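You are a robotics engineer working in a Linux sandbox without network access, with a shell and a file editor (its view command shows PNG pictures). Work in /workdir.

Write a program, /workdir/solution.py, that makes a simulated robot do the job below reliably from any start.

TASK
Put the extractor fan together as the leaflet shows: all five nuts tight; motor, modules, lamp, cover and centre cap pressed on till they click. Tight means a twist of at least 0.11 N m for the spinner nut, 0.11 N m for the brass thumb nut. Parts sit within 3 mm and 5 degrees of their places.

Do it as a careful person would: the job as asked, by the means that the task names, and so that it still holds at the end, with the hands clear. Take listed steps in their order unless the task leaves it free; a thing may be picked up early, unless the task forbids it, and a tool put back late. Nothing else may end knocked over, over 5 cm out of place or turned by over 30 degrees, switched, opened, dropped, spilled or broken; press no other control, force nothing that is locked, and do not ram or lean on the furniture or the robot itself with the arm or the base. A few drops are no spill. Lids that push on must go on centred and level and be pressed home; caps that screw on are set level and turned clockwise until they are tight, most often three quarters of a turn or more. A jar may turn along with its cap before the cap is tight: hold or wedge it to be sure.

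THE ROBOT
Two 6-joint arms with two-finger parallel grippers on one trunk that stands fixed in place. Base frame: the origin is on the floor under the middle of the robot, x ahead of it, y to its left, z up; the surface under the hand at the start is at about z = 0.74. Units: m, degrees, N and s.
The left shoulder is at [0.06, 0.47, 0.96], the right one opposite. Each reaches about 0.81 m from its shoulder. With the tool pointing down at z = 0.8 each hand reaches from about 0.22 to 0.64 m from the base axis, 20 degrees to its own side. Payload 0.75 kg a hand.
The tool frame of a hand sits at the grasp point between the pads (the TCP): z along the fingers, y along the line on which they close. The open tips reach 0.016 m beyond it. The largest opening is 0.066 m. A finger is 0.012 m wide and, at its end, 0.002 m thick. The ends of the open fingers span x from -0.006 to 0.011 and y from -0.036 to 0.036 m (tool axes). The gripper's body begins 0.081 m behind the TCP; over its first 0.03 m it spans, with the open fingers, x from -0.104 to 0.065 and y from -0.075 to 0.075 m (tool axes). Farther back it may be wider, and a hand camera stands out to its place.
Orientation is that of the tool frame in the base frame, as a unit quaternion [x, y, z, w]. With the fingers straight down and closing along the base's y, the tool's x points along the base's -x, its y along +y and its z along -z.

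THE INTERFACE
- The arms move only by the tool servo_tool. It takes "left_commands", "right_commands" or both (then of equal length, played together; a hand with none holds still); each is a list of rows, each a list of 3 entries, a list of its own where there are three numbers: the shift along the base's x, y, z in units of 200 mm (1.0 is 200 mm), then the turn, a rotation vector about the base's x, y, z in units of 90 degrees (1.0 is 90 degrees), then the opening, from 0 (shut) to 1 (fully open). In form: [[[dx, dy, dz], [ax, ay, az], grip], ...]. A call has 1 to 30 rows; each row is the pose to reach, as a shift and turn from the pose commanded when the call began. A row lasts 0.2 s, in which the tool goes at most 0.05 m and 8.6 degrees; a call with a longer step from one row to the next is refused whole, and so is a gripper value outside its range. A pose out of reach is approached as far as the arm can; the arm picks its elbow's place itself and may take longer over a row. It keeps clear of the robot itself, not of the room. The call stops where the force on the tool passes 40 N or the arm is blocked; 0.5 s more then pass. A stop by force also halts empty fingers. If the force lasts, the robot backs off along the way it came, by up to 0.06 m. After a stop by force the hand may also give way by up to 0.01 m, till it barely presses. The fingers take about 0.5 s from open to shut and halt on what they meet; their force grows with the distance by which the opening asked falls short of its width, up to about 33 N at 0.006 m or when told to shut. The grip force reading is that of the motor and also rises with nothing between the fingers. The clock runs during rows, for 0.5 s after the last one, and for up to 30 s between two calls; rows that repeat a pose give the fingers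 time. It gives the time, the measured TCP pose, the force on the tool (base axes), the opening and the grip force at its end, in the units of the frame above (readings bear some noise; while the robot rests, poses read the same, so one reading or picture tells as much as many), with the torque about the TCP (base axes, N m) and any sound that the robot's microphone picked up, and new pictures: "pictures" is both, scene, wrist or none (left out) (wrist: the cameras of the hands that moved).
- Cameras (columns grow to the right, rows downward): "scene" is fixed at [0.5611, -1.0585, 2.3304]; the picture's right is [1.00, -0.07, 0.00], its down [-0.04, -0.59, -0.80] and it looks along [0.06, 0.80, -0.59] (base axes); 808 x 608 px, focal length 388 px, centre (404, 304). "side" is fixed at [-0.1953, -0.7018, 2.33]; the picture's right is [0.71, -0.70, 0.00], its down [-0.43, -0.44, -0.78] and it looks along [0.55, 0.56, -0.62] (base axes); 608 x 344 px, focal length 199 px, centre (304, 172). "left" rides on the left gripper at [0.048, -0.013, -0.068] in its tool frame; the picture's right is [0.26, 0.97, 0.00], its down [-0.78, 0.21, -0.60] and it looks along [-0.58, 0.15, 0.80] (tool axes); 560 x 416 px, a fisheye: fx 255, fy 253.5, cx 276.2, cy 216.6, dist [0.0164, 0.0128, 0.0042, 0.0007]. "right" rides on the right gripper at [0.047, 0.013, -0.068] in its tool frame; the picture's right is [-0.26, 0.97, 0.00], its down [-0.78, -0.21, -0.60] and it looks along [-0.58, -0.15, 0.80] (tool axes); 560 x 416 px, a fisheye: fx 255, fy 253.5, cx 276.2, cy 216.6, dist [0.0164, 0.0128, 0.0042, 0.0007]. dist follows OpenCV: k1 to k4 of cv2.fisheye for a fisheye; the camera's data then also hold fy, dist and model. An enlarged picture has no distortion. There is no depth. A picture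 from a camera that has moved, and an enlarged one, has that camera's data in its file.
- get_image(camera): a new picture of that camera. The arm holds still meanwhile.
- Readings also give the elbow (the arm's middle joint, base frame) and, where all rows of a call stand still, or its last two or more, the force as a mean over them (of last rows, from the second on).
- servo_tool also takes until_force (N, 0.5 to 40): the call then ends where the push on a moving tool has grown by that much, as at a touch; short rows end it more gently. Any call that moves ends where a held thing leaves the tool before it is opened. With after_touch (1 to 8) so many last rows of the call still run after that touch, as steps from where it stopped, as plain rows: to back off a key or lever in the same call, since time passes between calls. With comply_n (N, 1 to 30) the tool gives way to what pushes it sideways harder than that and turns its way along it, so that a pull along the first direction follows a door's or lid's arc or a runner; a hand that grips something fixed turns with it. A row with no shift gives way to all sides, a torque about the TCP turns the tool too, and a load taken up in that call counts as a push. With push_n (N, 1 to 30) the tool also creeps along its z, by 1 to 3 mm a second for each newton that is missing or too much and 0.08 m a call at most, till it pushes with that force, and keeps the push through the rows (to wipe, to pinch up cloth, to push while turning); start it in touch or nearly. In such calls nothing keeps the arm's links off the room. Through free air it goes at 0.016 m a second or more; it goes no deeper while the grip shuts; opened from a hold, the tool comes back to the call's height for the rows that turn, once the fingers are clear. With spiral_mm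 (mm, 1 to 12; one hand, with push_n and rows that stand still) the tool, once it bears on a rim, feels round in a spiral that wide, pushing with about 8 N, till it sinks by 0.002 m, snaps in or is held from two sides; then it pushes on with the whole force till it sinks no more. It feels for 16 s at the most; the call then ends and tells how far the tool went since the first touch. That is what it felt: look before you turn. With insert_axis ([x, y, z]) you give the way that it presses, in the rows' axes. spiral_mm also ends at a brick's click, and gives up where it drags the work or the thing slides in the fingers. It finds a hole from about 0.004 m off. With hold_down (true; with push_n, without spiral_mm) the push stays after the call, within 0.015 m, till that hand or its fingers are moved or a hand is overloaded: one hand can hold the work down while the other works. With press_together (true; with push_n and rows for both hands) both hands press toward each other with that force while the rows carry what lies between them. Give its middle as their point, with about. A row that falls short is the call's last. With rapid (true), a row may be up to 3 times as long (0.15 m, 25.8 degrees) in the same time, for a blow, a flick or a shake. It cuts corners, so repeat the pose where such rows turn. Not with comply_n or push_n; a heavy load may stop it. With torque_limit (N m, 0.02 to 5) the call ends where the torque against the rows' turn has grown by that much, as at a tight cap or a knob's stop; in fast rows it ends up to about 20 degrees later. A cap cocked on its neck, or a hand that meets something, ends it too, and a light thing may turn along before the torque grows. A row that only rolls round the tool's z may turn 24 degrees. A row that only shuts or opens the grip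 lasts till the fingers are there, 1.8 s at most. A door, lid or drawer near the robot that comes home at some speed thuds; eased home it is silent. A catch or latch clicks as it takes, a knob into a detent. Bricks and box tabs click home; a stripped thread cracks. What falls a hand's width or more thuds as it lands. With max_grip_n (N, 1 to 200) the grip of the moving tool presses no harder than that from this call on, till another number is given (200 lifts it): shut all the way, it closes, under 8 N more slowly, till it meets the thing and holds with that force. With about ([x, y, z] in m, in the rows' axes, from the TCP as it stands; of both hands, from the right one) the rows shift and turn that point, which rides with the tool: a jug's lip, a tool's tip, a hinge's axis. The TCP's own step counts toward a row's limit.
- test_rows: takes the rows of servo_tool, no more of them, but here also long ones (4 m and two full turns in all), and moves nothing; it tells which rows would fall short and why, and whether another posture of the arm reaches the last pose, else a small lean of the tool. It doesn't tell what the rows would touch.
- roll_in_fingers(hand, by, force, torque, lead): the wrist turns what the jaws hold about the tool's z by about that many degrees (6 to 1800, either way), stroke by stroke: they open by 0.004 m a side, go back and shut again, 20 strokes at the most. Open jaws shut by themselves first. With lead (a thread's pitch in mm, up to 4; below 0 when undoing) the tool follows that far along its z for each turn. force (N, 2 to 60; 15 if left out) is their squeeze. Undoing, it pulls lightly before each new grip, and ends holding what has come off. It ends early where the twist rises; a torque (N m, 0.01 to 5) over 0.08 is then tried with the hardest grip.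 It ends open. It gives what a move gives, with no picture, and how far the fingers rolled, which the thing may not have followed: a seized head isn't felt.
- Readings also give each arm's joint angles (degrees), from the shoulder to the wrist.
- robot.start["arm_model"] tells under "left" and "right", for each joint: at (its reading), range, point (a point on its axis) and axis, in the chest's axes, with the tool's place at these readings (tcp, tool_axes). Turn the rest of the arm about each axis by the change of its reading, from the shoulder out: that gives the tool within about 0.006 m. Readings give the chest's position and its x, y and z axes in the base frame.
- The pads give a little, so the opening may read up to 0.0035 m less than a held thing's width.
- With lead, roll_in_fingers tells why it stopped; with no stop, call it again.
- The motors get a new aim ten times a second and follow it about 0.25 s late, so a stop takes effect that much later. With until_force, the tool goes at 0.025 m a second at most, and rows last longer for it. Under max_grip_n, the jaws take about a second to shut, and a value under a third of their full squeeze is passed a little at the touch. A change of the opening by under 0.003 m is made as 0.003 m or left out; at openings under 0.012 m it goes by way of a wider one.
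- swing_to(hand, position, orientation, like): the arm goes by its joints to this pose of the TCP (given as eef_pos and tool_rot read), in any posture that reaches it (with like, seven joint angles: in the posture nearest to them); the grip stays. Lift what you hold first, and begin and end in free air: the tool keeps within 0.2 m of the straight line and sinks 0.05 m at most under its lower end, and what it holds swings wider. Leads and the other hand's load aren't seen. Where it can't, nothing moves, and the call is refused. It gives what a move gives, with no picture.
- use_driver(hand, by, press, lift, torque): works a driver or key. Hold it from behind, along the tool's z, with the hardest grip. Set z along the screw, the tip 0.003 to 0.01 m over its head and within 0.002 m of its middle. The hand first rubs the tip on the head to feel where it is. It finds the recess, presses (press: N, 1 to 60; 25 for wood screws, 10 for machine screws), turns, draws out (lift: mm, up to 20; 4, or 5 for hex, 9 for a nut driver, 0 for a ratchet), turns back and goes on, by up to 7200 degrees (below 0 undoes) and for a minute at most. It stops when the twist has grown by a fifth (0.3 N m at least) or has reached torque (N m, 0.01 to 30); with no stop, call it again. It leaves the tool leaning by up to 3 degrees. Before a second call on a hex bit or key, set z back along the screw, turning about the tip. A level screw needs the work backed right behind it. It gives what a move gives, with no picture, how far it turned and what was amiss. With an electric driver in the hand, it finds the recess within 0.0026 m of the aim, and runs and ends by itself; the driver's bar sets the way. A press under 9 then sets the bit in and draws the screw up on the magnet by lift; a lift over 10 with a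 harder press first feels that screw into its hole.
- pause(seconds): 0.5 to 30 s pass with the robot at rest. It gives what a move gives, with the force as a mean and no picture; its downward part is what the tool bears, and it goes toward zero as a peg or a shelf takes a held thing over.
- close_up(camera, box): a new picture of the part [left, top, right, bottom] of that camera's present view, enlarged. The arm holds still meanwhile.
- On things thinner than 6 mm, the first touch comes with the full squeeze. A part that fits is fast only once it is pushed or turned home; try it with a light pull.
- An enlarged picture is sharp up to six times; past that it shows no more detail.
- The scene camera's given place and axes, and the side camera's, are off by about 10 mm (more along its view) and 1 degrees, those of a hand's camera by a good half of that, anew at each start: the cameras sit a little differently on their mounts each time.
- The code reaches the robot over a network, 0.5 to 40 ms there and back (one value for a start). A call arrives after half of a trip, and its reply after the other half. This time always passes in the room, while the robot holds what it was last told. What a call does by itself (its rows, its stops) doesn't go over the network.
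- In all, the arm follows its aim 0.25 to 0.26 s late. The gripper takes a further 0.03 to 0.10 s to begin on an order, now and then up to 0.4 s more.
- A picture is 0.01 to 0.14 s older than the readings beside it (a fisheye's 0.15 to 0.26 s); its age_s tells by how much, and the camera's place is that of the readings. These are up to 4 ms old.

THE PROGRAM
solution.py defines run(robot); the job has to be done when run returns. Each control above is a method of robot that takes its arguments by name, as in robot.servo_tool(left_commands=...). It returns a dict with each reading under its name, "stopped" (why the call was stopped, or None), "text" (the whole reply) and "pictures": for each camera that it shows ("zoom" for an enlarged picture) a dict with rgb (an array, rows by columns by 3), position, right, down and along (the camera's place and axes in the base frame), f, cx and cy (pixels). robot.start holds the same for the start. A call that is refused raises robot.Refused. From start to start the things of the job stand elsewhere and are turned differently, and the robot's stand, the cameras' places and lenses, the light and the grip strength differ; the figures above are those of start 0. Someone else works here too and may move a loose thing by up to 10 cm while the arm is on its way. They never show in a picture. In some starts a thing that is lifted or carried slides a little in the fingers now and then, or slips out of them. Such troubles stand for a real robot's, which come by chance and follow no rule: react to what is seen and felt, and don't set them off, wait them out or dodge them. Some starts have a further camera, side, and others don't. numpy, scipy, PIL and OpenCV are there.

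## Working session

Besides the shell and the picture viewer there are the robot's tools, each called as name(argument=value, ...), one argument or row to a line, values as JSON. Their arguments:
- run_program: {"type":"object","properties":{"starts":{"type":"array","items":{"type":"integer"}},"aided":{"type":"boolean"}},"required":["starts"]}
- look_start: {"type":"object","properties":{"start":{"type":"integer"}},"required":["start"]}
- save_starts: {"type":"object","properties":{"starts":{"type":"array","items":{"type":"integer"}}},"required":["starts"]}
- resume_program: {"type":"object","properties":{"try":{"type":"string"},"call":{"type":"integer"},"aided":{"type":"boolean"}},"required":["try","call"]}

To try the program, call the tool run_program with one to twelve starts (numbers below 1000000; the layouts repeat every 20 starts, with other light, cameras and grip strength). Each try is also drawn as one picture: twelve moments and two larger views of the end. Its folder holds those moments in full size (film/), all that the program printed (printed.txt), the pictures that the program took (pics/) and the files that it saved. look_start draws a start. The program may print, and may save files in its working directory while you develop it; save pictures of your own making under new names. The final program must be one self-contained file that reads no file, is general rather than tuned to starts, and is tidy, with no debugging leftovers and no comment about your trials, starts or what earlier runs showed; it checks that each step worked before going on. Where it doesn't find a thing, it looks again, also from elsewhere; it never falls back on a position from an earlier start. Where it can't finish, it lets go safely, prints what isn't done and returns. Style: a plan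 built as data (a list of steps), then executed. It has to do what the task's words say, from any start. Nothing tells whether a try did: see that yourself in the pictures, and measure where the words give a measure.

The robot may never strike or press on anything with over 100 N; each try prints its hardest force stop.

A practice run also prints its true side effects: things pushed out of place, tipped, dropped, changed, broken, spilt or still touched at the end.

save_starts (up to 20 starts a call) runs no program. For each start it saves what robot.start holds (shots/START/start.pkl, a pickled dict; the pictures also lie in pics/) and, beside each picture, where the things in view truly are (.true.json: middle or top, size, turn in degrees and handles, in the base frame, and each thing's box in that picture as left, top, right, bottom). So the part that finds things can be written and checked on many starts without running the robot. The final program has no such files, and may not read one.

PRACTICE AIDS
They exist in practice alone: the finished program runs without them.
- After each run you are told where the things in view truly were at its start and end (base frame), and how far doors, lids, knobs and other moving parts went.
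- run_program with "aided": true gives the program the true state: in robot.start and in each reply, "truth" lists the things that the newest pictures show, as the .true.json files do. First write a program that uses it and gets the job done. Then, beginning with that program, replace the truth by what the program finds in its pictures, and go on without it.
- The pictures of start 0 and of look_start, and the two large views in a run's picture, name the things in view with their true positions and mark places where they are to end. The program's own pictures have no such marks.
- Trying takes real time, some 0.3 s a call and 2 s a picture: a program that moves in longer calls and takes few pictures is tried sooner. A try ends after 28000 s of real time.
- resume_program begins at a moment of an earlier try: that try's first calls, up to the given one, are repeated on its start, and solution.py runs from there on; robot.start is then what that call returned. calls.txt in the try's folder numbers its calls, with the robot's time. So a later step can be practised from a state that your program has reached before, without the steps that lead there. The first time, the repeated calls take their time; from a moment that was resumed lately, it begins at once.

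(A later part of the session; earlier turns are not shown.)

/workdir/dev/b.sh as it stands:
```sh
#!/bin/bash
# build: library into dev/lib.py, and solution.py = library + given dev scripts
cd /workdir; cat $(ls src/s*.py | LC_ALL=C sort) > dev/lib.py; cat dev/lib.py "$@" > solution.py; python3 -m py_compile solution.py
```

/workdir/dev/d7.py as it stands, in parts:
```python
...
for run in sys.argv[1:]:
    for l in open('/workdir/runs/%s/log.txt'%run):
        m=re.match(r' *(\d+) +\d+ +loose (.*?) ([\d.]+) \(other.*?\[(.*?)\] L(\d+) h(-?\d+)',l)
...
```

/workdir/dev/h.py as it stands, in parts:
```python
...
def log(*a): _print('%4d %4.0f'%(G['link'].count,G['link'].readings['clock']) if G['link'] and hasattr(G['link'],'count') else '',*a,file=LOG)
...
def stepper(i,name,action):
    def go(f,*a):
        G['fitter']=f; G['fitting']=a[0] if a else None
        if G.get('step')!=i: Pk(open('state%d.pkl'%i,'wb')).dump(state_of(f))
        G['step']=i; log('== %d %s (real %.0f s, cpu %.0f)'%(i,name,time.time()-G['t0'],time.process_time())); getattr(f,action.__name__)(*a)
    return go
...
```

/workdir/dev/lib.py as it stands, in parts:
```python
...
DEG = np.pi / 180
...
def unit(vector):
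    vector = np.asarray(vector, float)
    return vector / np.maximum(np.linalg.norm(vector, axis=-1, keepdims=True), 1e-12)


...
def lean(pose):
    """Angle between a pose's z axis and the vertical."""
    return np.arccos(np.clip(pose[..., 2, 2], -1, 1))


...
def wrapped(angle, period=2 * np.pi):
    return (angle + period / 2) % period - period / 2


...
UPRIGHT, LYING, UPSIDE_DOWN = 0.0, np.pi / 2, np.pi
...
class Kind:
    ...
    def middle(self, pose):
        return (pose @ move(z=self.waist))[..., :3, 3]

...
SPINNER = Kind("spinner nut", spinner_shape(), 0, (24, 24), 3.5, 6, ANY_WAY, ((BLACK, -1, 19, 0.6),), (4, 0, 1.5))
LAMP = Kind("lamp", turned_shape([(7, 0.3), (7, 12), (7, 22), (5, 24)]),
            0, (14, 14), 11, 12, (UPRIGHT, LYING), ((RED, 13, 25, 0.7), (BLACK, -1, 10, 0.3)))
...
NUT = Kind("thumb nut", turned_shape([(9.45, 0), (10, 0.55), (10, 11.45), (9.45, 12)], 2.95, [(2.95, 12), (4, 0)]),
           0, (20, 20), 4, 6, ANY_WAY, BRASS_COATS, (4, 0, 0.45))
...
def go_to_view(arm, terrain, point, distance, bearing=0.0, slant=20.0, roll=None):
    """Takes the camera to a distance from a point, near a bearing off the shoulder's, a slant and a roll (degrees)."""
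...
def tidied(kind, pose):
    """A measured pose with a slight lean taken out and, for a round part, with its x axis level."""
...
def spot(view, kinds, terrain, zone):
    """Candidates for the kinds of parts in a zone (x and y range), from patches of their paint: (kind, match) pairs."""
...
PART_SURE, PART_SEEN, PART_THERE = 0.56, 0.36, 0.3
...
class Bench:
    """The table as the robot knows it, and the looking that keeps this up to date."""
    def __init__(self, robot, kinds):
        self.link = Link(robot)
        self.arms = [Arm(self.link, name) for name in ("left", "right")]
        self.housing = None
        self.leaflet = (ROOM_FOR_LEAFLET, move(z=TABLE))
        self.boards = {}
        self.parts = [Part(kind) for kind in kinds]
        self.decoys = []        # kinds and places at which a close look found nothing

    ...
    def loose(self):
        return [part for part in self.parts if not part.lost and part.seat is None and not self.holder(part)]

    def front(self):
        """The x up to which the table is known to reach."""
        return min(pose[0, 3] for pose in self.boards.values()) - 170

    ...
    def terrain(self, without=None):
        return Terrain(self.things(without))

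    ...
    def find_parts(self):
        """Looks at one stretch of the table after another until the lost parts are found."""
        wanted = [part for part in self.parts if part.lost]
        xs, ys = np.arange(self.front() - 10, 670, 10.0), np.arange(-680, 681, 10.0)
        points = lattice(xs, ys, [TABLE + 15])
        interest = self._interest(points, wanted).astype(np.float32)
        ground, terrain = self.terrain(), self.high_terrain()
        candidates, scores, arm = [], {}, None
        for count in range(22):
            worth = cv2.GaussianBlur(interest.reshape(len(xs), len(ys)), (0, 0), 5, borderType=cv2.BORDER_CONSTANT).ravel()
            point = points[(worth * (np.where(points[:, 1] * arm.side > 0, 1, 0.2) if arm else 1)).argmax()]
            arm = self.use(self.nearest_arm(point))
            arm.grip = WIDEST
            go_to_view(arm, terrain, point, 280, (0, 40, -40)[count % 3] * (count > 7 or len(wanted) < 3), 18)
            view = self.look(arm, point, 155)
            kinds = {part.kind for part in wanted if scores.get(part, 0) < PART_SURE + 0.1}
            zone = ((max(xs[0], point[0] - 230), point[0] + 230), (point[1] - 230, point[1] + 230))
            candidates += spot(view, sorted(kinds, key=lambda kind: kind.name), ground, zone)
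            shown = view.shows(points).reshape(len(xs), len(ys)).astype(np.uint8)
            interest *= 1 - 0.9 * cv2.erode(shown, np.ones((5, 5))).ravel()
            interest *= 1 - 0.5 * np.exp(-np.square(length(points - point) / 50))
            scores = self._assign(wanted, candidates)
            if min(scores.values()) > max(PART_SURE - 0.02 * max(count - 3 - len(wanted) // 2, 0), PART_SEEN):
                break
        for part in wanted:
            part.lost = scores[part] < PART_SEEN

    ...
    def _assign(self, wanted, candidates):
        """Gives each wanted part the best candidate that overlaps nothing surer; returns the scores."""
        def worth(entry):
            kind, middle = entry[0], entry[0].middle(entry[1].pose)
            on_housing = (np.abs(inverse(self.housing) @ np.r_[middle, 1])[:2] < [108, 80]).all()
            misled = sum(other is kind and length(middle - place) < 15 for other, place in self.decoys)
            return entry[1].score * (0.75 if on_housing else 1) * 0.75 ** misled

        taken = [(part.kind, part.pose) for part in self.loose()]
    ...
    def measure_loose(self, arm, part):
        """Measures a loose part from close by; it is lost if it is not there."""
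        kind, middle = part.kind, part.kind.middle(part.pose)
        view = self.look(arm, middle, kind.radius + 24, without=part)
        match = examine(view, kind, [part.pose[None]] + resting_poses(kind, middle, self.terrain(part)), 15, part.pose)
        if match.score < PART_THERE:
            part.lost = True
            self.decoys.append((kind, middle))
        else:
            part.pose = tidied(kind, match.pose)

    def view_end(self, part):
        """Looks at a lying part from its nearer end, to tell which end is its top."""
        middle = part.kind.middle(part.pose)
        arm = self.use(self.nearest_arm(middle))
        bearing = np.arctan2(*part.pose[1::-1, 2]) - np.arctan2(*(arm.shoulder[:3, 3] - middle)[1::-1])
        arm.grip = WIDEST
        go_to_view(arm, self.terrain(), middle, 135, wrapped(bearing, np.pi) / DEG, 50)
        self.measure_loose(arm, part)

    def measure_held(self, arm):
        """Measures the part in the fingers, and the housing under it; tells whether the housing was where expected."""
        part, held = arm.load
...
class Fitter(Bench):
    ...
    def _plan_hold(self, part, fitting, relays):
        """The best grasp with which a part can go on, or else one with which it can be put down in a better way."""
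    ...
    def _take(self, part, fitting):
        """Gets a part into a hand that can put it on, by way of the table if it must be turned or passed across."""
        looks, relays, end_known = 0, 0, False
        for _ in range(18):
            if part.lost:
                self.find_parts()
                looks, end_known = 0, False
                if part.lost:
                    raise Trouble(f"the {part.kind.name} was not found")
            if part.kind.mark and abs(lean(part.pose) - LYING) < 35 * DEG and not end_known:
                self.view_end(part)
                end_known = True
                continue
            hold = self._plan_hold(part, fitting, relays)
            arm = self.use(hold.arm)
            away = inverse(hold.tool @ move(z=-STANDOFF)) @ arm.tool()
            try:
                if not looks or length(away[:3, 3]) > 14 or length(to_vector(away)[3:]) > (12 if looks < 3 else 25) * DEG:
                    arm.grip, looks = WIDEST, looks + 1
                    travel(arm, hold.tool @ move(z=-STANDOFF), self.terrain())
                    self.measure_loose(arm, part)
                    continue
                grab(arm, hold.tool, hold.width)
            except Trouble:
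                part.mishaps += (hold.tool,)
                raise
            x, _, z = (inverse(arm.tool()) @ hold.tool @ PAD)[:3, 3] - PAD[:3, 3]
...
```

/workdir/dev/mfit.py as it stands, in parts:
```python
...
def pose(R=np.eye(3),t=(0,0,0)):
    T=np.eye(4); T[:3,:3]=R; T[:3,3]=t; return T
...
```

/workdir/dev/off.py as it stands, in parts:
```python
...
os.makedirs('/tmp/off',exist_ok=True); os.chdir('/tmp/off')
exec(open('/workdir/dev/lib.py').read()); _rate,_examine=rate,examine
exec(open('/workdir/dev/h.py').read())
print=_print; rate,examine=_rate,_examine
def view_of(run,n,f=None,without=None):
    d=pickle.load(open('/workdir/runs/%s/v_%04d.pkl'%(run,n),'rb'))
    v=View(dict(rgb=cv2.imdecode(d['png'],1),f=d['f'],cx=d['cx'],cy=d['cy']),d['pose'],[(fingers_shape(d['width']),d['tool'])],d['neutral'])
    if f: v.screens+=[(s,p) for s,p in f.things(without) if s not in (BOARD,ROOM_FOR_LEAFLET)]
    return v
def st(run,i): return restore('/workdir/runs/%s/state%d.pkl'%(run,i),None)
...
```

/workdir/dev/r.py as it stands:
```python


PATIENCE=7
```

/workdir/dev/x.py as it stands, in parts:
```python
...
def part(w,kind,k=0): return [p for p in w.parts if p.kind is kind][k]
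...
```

```bash
cd /workdir/dev; cat > ed.py <<'EOF'
import glob
def path(p): return '/workdir/'+p if '/' in p else glob.glob('/workdir/src/'+p+'*')[0]
def sub(p,a,b,n=1):
    p=path(p); s=open(p).read()
    assert s.count(a)>=1,('missing',p,a[:60])
    assert n==0 or s.count(a)==n,('count',s.count(a),p,a[:60])
    open(p,'w').write(s.replace(a,b))
def cut(p,a,b,new):
    p=path(p); s=open(p).read(); i=s.index(a); j=s.index(b,i+1) if b else len(s)
    open(p,'w').write(s[:i]+new+s[j:])
EOF
PYTHONPATH=. python3 /tmp/e.py
cat > /tmp/e.py <<'EOF'
from ed import *
sub('s6_','''            candidates += spot(view, sorted(kinds, key=lambda kind: kind.name), ground, zone)
''','''            known = self.loose() + [part for part in wanted if scores.get(part, 0) > PART_SURE + 0.1]
            candidates += spot(view, sorted(kinds, key=lambda kind: kind.name), ground, zone, known)
''')
sub('s6_','''            kinds = {part.kind for part in wanted if scores.get(part, 0) < PART_SURE + 0.1}
''','''            kinds = {part.kind for part in wanted if scores.get(part, 0) <= PART_SURE + 0.1}
''')
sub('s6_','''            return entry[1].score * (0.75 if on_housing else 1) * 0.75 ** misled
''','''            return entry[1].score * 0.75 ** (int(on_housing) + int(middle[0] < self.front() + 10) + min(misled, 2))
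''')
EOF
PYTHONPATH=. python3 /tmp/e.py; ./b.sh dev/r.py dev/h.py
cat > d9.py <<'EOF'
import sys,re
src=sys.argv[1]; run=sys.argv[2]
exec(open('/workdir/dev/off.py').read().replace('/workdir/dev/lib.py',src))
L=open('/workdir/runs/%s/log.txt'%run).read(); seg=L[L.index('== 5'):L.index('done: find the parts')]
ns=[int(l.split()[0]) for l in seg.split('\n') if 'scores' in l]
f=st(run,5); ground=f.terrain(); wanted=f.parts; cands=[]; scores={}; t=time.process_time(); out=[]
for count,n in enumerate(ns):
    v=view_of(run,n,f); ax=v.pose[:3,:3]@unit([*((v.size/2-v.centre)/v.focal),1]); point=v.pose[:3,3]+ax*(755-v.pose[2,3])/ax[2]
    kinds=sorted({p.kind for p in wanted if scores.get(p,0)<PART_SURE+.1},key=lambda k:k.name)
    zone=((max(f.front()-10,point[0]-230),point[0]+230),(point[1]-230,point[1]+230))
    known=[p for p in wanted if scores.get(p,0)>PART_SURE+.1]
    cands+=spot(v,kinds,ground,zone,*([known] if 'lib_052' not in src else []))
    scores=Bench._assign(f,wanted,cands)
    if min(scores.values())>max(PART_SURE-0.02*max(count-3-len(wanted)//2,0),PART_SEEN): break
print(run,src[-10:],'views %d/%d'%(count+1,len(ns)),'cpu %.0f'%(time.process_time()-t),' '.join('%s %.2f%s'%(p.kind.name[:4],s,'(%.0f,%.0f,L%.0f)'%(*p.kind.middle(p.pose)[:2],lean(p.pose)/DEG) if p.kind in(SPINNER,LAMP,NUT) and s else '') for p,s in scores.items()))
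EOF
nproc; for r in 20 22 24 28 30 31 34 35; do for s in /tmp/lib_052.py /workdir/dev/lib.py; do echo "$s 052_start$r"; done; done | OMP_NUM_THREADS=1 xargs -P4 -L1 python3 d9.py | sort
```

```text
2Traceback (most recent call last):
  File "/workdir/dev/d9.py", line 4, in <module>
    L=open('/workdir/runs/%s/log.txt'%run).read(); seg=L[L.index('== 5'):L.index('done: find the parts')]
      ~~~~^^^^^^^^^^^^^^^^^^^^^^^^^^^^^^^^
FileNotFoundError: [Errno 2] No such file or directory: '/workdir/runs/<function run at 0x7f9b2f611080>/log.txt'
Traceback (most recent call last):
  File "/workdir/dev/d9.py", line 4, in <module>
    L=open('/workdir/runs/%s/log.txt'%run).read(); seg=L[L.index('== 5'):L.index('done: find the parts')]
      ~~~~^^^^^^^^^^^^^^^^^^^^^^^^^^^^^^^^
FileNotFoundError: [Errno 2] No such file or directory: '/workdir/runs/<function run at 0x7fb287129080>/log.txt'
Traceback (most recent call last):
  File "/workdir/dev/d9.py", line 4, in <module>
    L=open('/workdir/runs/%s/log.txt'%run).read(); seg=L[L.index('== 5'):L.index('done: find the parts')]
      ~~~~^^^^^^^^^^^^^^^^^^^^^^^^^^^^^^^^
FileNotFoundError: [Errno 2] No such file or directory: '/workdir/runs/<function run at 0x7f4579721080>/log.txt'
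Traceback (most recent call last):
  File "/workdir/dev/d9.py", line 4, in <module>
    L=open('/workdir/runs/%s/log.txt'%run).read(); seg=L[L.index('== 5'):L.index('done: find the parts')]
      ~~~~^^^^^^^^^^^^^^^^^^^^^^^^^^^^^^^^
FileNotFoundError: [Errno 2] No such file or directory: '/workdir/runs/<function run at 0x7f8a95ee5080>/log.txt'
Traceback (most recent call last):
  File "/workdir/dev/d9.py", line 4, in <module>
    L=open('/workdir/runs/%s/log.txt'%run).read(); seg=L[L.index('== 5'):L.index('done: find the parts')]
      ~~~~^^^^^^^^^^^^^^^^^^^^^^^^^^^^^^^^
FileNotFoundError: [Errno 2] No such file or directory: '/workdir/runs/<function run at 0x7f71b7df1080>/log.txt'
Traceback (most recent call last):
  File "/workdir/dev/d9.py", line 4, in <module>
    L=open('/workdir/runs/%s/log.txt'%run).read(); seg=L[L.index('== 5'):L.index('done: find the parts')]
      ~~~~^^^^^^^^^^^^^^^^^^^^^^^^^^^^^^^^
FileNotFoundError: [Errno 2] No such file or directory: '/workdir/runs/<function run at 0x7f31a73ad080>/log.txt'
Traceback (most recent call last):
  File "/workdir/dev/d9.py", line 4, in <module>
    L=open('/workdir/runs/%s/log.txt'%run).read(); seg=L[L.index('== 5'):L.index('done: find the parts')]
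      ~~~~^^^^^^^^^^^^^^^^^^^^^^^^^^^^^^^^
FileNotFoundError: [Errno 2] No such file or directory: '/workdir/runs/<function run at 0x7f500e6a9080>/log.txt'
Traceback (most recent call last):
  File "/workdir/dev/d9.py", line 4, in <module>
    L=open('/workdir/runs/%s/log.txt'%run).read(); seg=L[L.index('== 5'):L.index('done: find the parts')]
      ~~~~^^^^^^^^^^^^^^^^^^^^^^^^^^^^^^^^
FileNotFoundError: [Errno 2] No such file or directory: '/workdir/runs/<function run at 0x7f77b19e1080>/log.txt'
Traceback (most recent call last):
  File "/workdir/dev/d9.py", line 4, in <module>
    L=open('/workdir/runs/%s/log.txt'%run).read(); seg=L[L.index('== 5'):L.index('done: find the parts')]
      ~~~~^^^^^^^^^^^^^^^^^^^^^^^^^^^^^^^^
FileNotFoundError: [Errno 2] No such file or directory: '/workdir/runs/<function run at 0x7f7324f01080>/log.txt'
Traceback (most recent call last):
  File "/workdir/dev/d9.py", line 4, in <module>
    L=open('/workdir/runs/%s/log.txt'%run).read(); seg=L[L.index('== 5'):L.index('done: find the parts')]
      ~~~~^^^^^^^^^^^^^^^^^^^^^^^^^^^^^^^^
FileNotFoundError: [Errno 2] No such file or directory: '/workdir/runs/<function run at 0x7f7b837e5080>/log.txt'
Traceback (most recent call last):
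  File "/workdir/dev/d9.py", line 4, in <module>
    L=open('/workdir/runs/%s/log.txt'%run).read(); seg=L[L.index('== 5'):L.index('done: find the parts')]
      ~~~~^^^^^^^^^^^^^^^^^^^^^^^^^^^^^^^^
FileNotFoundError: [Errno 2] No such file or directory: '/workdir/runs/<function run at 0x7fdbe3749080>/log.txt'
Traceback (most recent call last):
  File "/workdir/dev/d9.py", line 4, in <module>
    L=open('/workdir/runs/%s/log.txt'%run).read(); seg=L[L.index('== 5'):L.index('done: find the parts')]
      ~~~~^^^^^^^^^^^^^^^^^^^^^^^^^^^^^^^^
FileNotFoundError: [Errno 2] No such file or directory: '/workdir/runs/<function run at 0x7f922c25d080>/log.txt'
Traceback (most recent call last):
  File "/workdir/dev/d9.py", line 4, in <module>
    L=open('/workdir/runs/%s/log.txt'%run).read(); seg=L[L.index('== 5'):L.index('done: find the parts')]
      ~~~~^^^^^^^^^^^^^^^^^^^^^^^^^^^^^^^^
FileNotFoundError: [Errno 2] No such file or directory: '/workdir/runs/<function run at 0x7f4eae0fd080>/log.txt'
Traceback (most recent call last):
  File "/workdir/dev/d9.py", line 4, in <module>
    L=open('/workdir/runs/%s/log.txt'%run).read(); seg=L[L.index('== 5'):L.index('done: find the parts')]
      ~~~~^^^^^^^^^^^^^^^^^^^^^^^^^^^^^^^^
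FileNotFoundError: [Errno 2] No such file or directory: '/workdir/runs/<function run at 0x7ff8aa219080>/log.txt'
Traceback (most recent call last):
  File "/workdir/dev/d9.py", line 4, in <module>
    L=open('/workdir/runs/%s/log.txt'%run).read(); seg=L[L.index('== 5'):L.index('done: find the parts')]
      ~~~~^^^^^^^^^^^^^^^^^^^^^^^^^^^^^^^^
FileNotFoundError: [Errno 2] No such file or directory: '/workdir/runs/<function run at 0x7f6cb15c9080>/log.txt'
Traceback (most recent call last):
  File "/workdir/dev/d9.py", line 4, in <module>
    L=open('/workdir/runs/%s/log.txt'%run).read(); seg=L[L.index('== 5'):L.index('done: find the parts')]
      ~~~~^^^^^^^^^^^^^^^^^^^^^^^^^^^^^^^^
FileNotFoundError: [Errno 2] No such file or directory: '/workdir/runs/<function run at 0x7fa5d734d080>/log.txt'
```

```bash
cd /workdir/dev; sed -i 's/run=sys.argv\[2\]/RUN=sys.argv[2]/; s/%run)/%RUN)/; s/st(run,/st(RUN,/; s/view_of(run,/view_of(RUN,/; s/print(run,/print(RUN,/' d9.py; for r in 20 22 24 28 30 31 34 35; do for s in /tmp/lib_052.py /workdir/dev/lib.py; do echo "$s 052_start$r"; done; done | OMP_NUM_THREADS=1 xargs -P2 -L1 python3 d9.py 2>&1 | sort | head -40
```

```text
052_start20 dev/lib.py views 12/12 cpu 31 moto 0.52 impe 0.75 spin 0.68(525,184,L0) lamp 0.66(517,-371,L0) humi 1.02 time 1.00 term 0.84 gril 0.81 thum 0.74(520,-233,L0) thum 0.73(568,-344,L0) thum 0.66(347,286,L0) thum 0.57(459,164,L90) cent 0.69
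052_start20 lib_052.py views 12/12 cpu 27 moto 0.52 impe 0.75 spin 0.68(525,184,L0) lamp 0.66(517,-371,L0) humi 1.02 time 1.00 term 0.84 gril 0.81 thum 0.74(347,287,L0) thum 0.74(520,-233,L0) thum 0.73(568,-344,L0) thum 0.57(459,164,L90) cent 0.69
052_start22 dev/lib.py views 13/13 cpu 38 moto 0.50 impe 0.67 spin 0.67(454,277,L0) lamp 0.69(357,-165,L0) humi 1.04 time 0.69 term 0.75 gril 0.80 thum 0.77(525,-343,L0) thum 0.73(303,-340,L0) thum 0.68(310,382,L0) thum 0.67(514,265,L34) cent 0.67
052_start22 lib_052.py views 13/13 cpu 32 moto 0.50 impe 0.67 spin 0.67(454,277,L0) lamp 0.69(357,-165,L0) humi 1.04 time 0.69 term 0.75 gril 0.80 thum 0.77(525,-343,L0) thum 0.73(311,383,L0) thum 0.72(303,-340,L0) thum 0.68(514,265,L34) cent 0.67
052_start24 dev/lib.py views 8/8 cpu 27 moto 0.64 impe 0.70 spin 0.76(266,322,L23) lamp 0.81(565,-94,L0) humi 0.99 time 0.69 term 0.82 gril 0.68 thum 0.74(587,-173,L0) thum 0.73(326,-169,L0) thum 0.73(342,445,L0) thum 0.69(379,363,L0) cent 0.68
052_start24 lib_052.py views 8/8 cpu 24 moto 0.64 impe 0.70 spin 0.76(266,323,L27) lamp 0.81(565,-94,L0) humi 0.99 time 0.69 term 0.82 gril 0.68 thum 0.76(380,364,L0) thum 0.74(587,-173,L0) thum 0.73(326,-169,L0) thum 0.73(342,445,L0) cent 0.68
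052_start28 dev/lib.py views 8/9 cpu 23 moto 0.60 impe 0.75 spin 0.70(587,316,L29) lamp 0.61(276,-169,L0) humi 0.80 time 0.77 term 0.65 gril 0.69 thum 0.75(445,364,L0) thum 0.73(526,-273,L0) thum 0.73(560,-118,L0) thum 0.69(549,309,L0) cent 0.77
052_start28 lib_052.py views 9/9 cpu 21 moto 0.60 impe 0.75 spin 0.72(591,314,L23) lamp 0.73(277,-166,L0) humi 1.04 time 0.77 term 0.70 gril 0.69 thum 0.77(549,309,L0) thum 0.77(445,366,L7) thum 0.73(526,-273,L0) thum 0.73(560,-118,L0) cent 0.77
052_start30 dev/lib.py views 6/16 cpu 18 moto 0.63 impe 0.77 spin 0.73(295,90,L180) lamp 0.73(499,-444,L0) humi 1.00 time 0.67 term 0.58 gril 0.79 thum 0.76(416,-399,L0) thum 0.74(453,-414,L0) thum 0.74(325,216,L0) thum 0.72(417,228,L0) cent 0.71
052_start30 lib_052.py views 16/16 cpu 33 moto 0.63 impe 0.77 spin 0.46(217,279,L90) lamp 0.73(499,-444,L0) humi 1.00 time 0.67 term 0.69 gril 0.79 thum 0.77(326,216,L0) thum 0.76(416,-399,L0) thum 0.74(453,-414,L0) thum 0.72(417,228,L0) cent 0.69
052_start31 dev/lib.py views 11/14 cpu 34 moto 0.67 impe 0.78 spin 0.76(456,174,L0) lamp 0.79(544,-429,L0) humi 0.66 time 0.76 term 0.71 gril 0.77 thum 0.72(325,-275,L0) thum 0.71(429,-238,L0) thum 0.66(366,217,L0) thum 0.55(369,460,L90) cent 0.59
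052_start31 lib_052.py views 11/14 cpu 27 moto 0.67 impe 0.78 spin 0.76(456,174,L0) lamp 0.79(544,-429,L0) humi 0.66 time 0.76 term 0.71 gril 0.77 thum 0.76(430,-238,L0) thum 0.72(325,-275,L0) thum 0.66(366,217,L0) thum 0.56(369,460,L90) cent 0.59
052_start34 dev/lib.py views 13/13 cpu 33 moto 0.50 impe 0.68 spin 0.74(594,185,L0) lamp 0.58(423,-167,L90) humi 0.99 time 0.71 term 0.69 gril 0.71 thum 0.72(321,-434,L0) thum 0.71(338,221,L0) thum 0.70(408,180,L0) thum 0.70(503,-277,L0) cent 0.61
052_start34 lib_052.py views 13/13 cpu 27 moto 0.50 impe 0.68 spin 0.71(589,188,L0) lamp 0.58(423,-167,L90) humi 0.99 time 0.71 term 0.69 gril 0.71 thum 0.72(321,-434,L0) thum 0.71(408,180,L0) thum 0.71(338,221,L0) thum 0.70(503,-277,L0) cent 0.61
052_start35 dev/lib.py views 7/22 cpu 21 moto 0.64 impe 0.78 spin 0.69(486,58,L0) lamp 0.76(271,-513,L14) humi 1.03 time 0.84 term 0.68 gril 0.72 thum 0.76(560,191,L0) thum 0.69(529,-293,L0) thum 0.67(313,322,L32) thum 0.66(589,-297,L0) cent 0.70
052_start35 lib_052.py views 19/22 cpu 30 moto 0.64 impe 0.78 spin 0.69(486,58,L0) lamp 0.38(272,-513,L29) humi 1.03 time 0.84 term 0.68 gril 0.72 thum 0.77(559,191,L0) thum 0.69(529,-293,L0) thum 0.68(588,-296,L0) thum 0.67(313,322,L32) cent 0.70
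```

```bash
cd /workdir/dev; cat > /tmp/e.py <<'EOF'
from ed import *
sub('s6_','''        if match.score < PART_THERE:
            part.lost = True
            self.decoys.append((kind, middle))
        else:
            part.pose = tidied(kind, match.pose)
''','''        if match.score < PART_THERE:
            self.doubt(part)
        else:
            part.pose = tidied(kind, match.pose)

    def doubt(self, part):
        """Has a part looked for anew, with less trust in what was taken for it."""
        part.lost = True
        self.decoys.append((part.kind, part.kind.middle(part.pose)))
''')
sub('s6_','''        go_to_view(arm, self.terrain(), middle, 135, wrapped(bearing, np.pi) / DEG, 50)
''','''        try:
            go_to_view(arm, self.terrain(), middle, 135, wrapped(bearing, np.pi) / DEG, 50)
        except Trouble:
            go_to_view(arm, self.terrain(), middle, 170, 0, 30)
''')
sub('s6_','''kinds and places at which a close look found nothing''','''kinds and places at which a part was believed to be, but could not be had''')
sub('s8_','''            if part.kind.mark and abs(lean(part.pose) - LYING) < 35 * DEG and not end_known:
                self.view_end(part)
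                end_known = True
                continue
            hold = self._plan_hold(part, fitting, relays)
''','''            try:
                if part.kind.mark and abs(lean(part.pose) - LYING) < 35 * DEG and not end_known:
                    self.view_end(part)
                    end_known = True
                    continue
                hold = self._plan_hold(part, fitting, relays)
            except Trouble:
                self.doubt(part)
                raise
''')
EOF
PYTHONPATH=. python3 /tmp/e.py; ./b.sh dev/r.py dev/h.py
```

```text
(no output)
```

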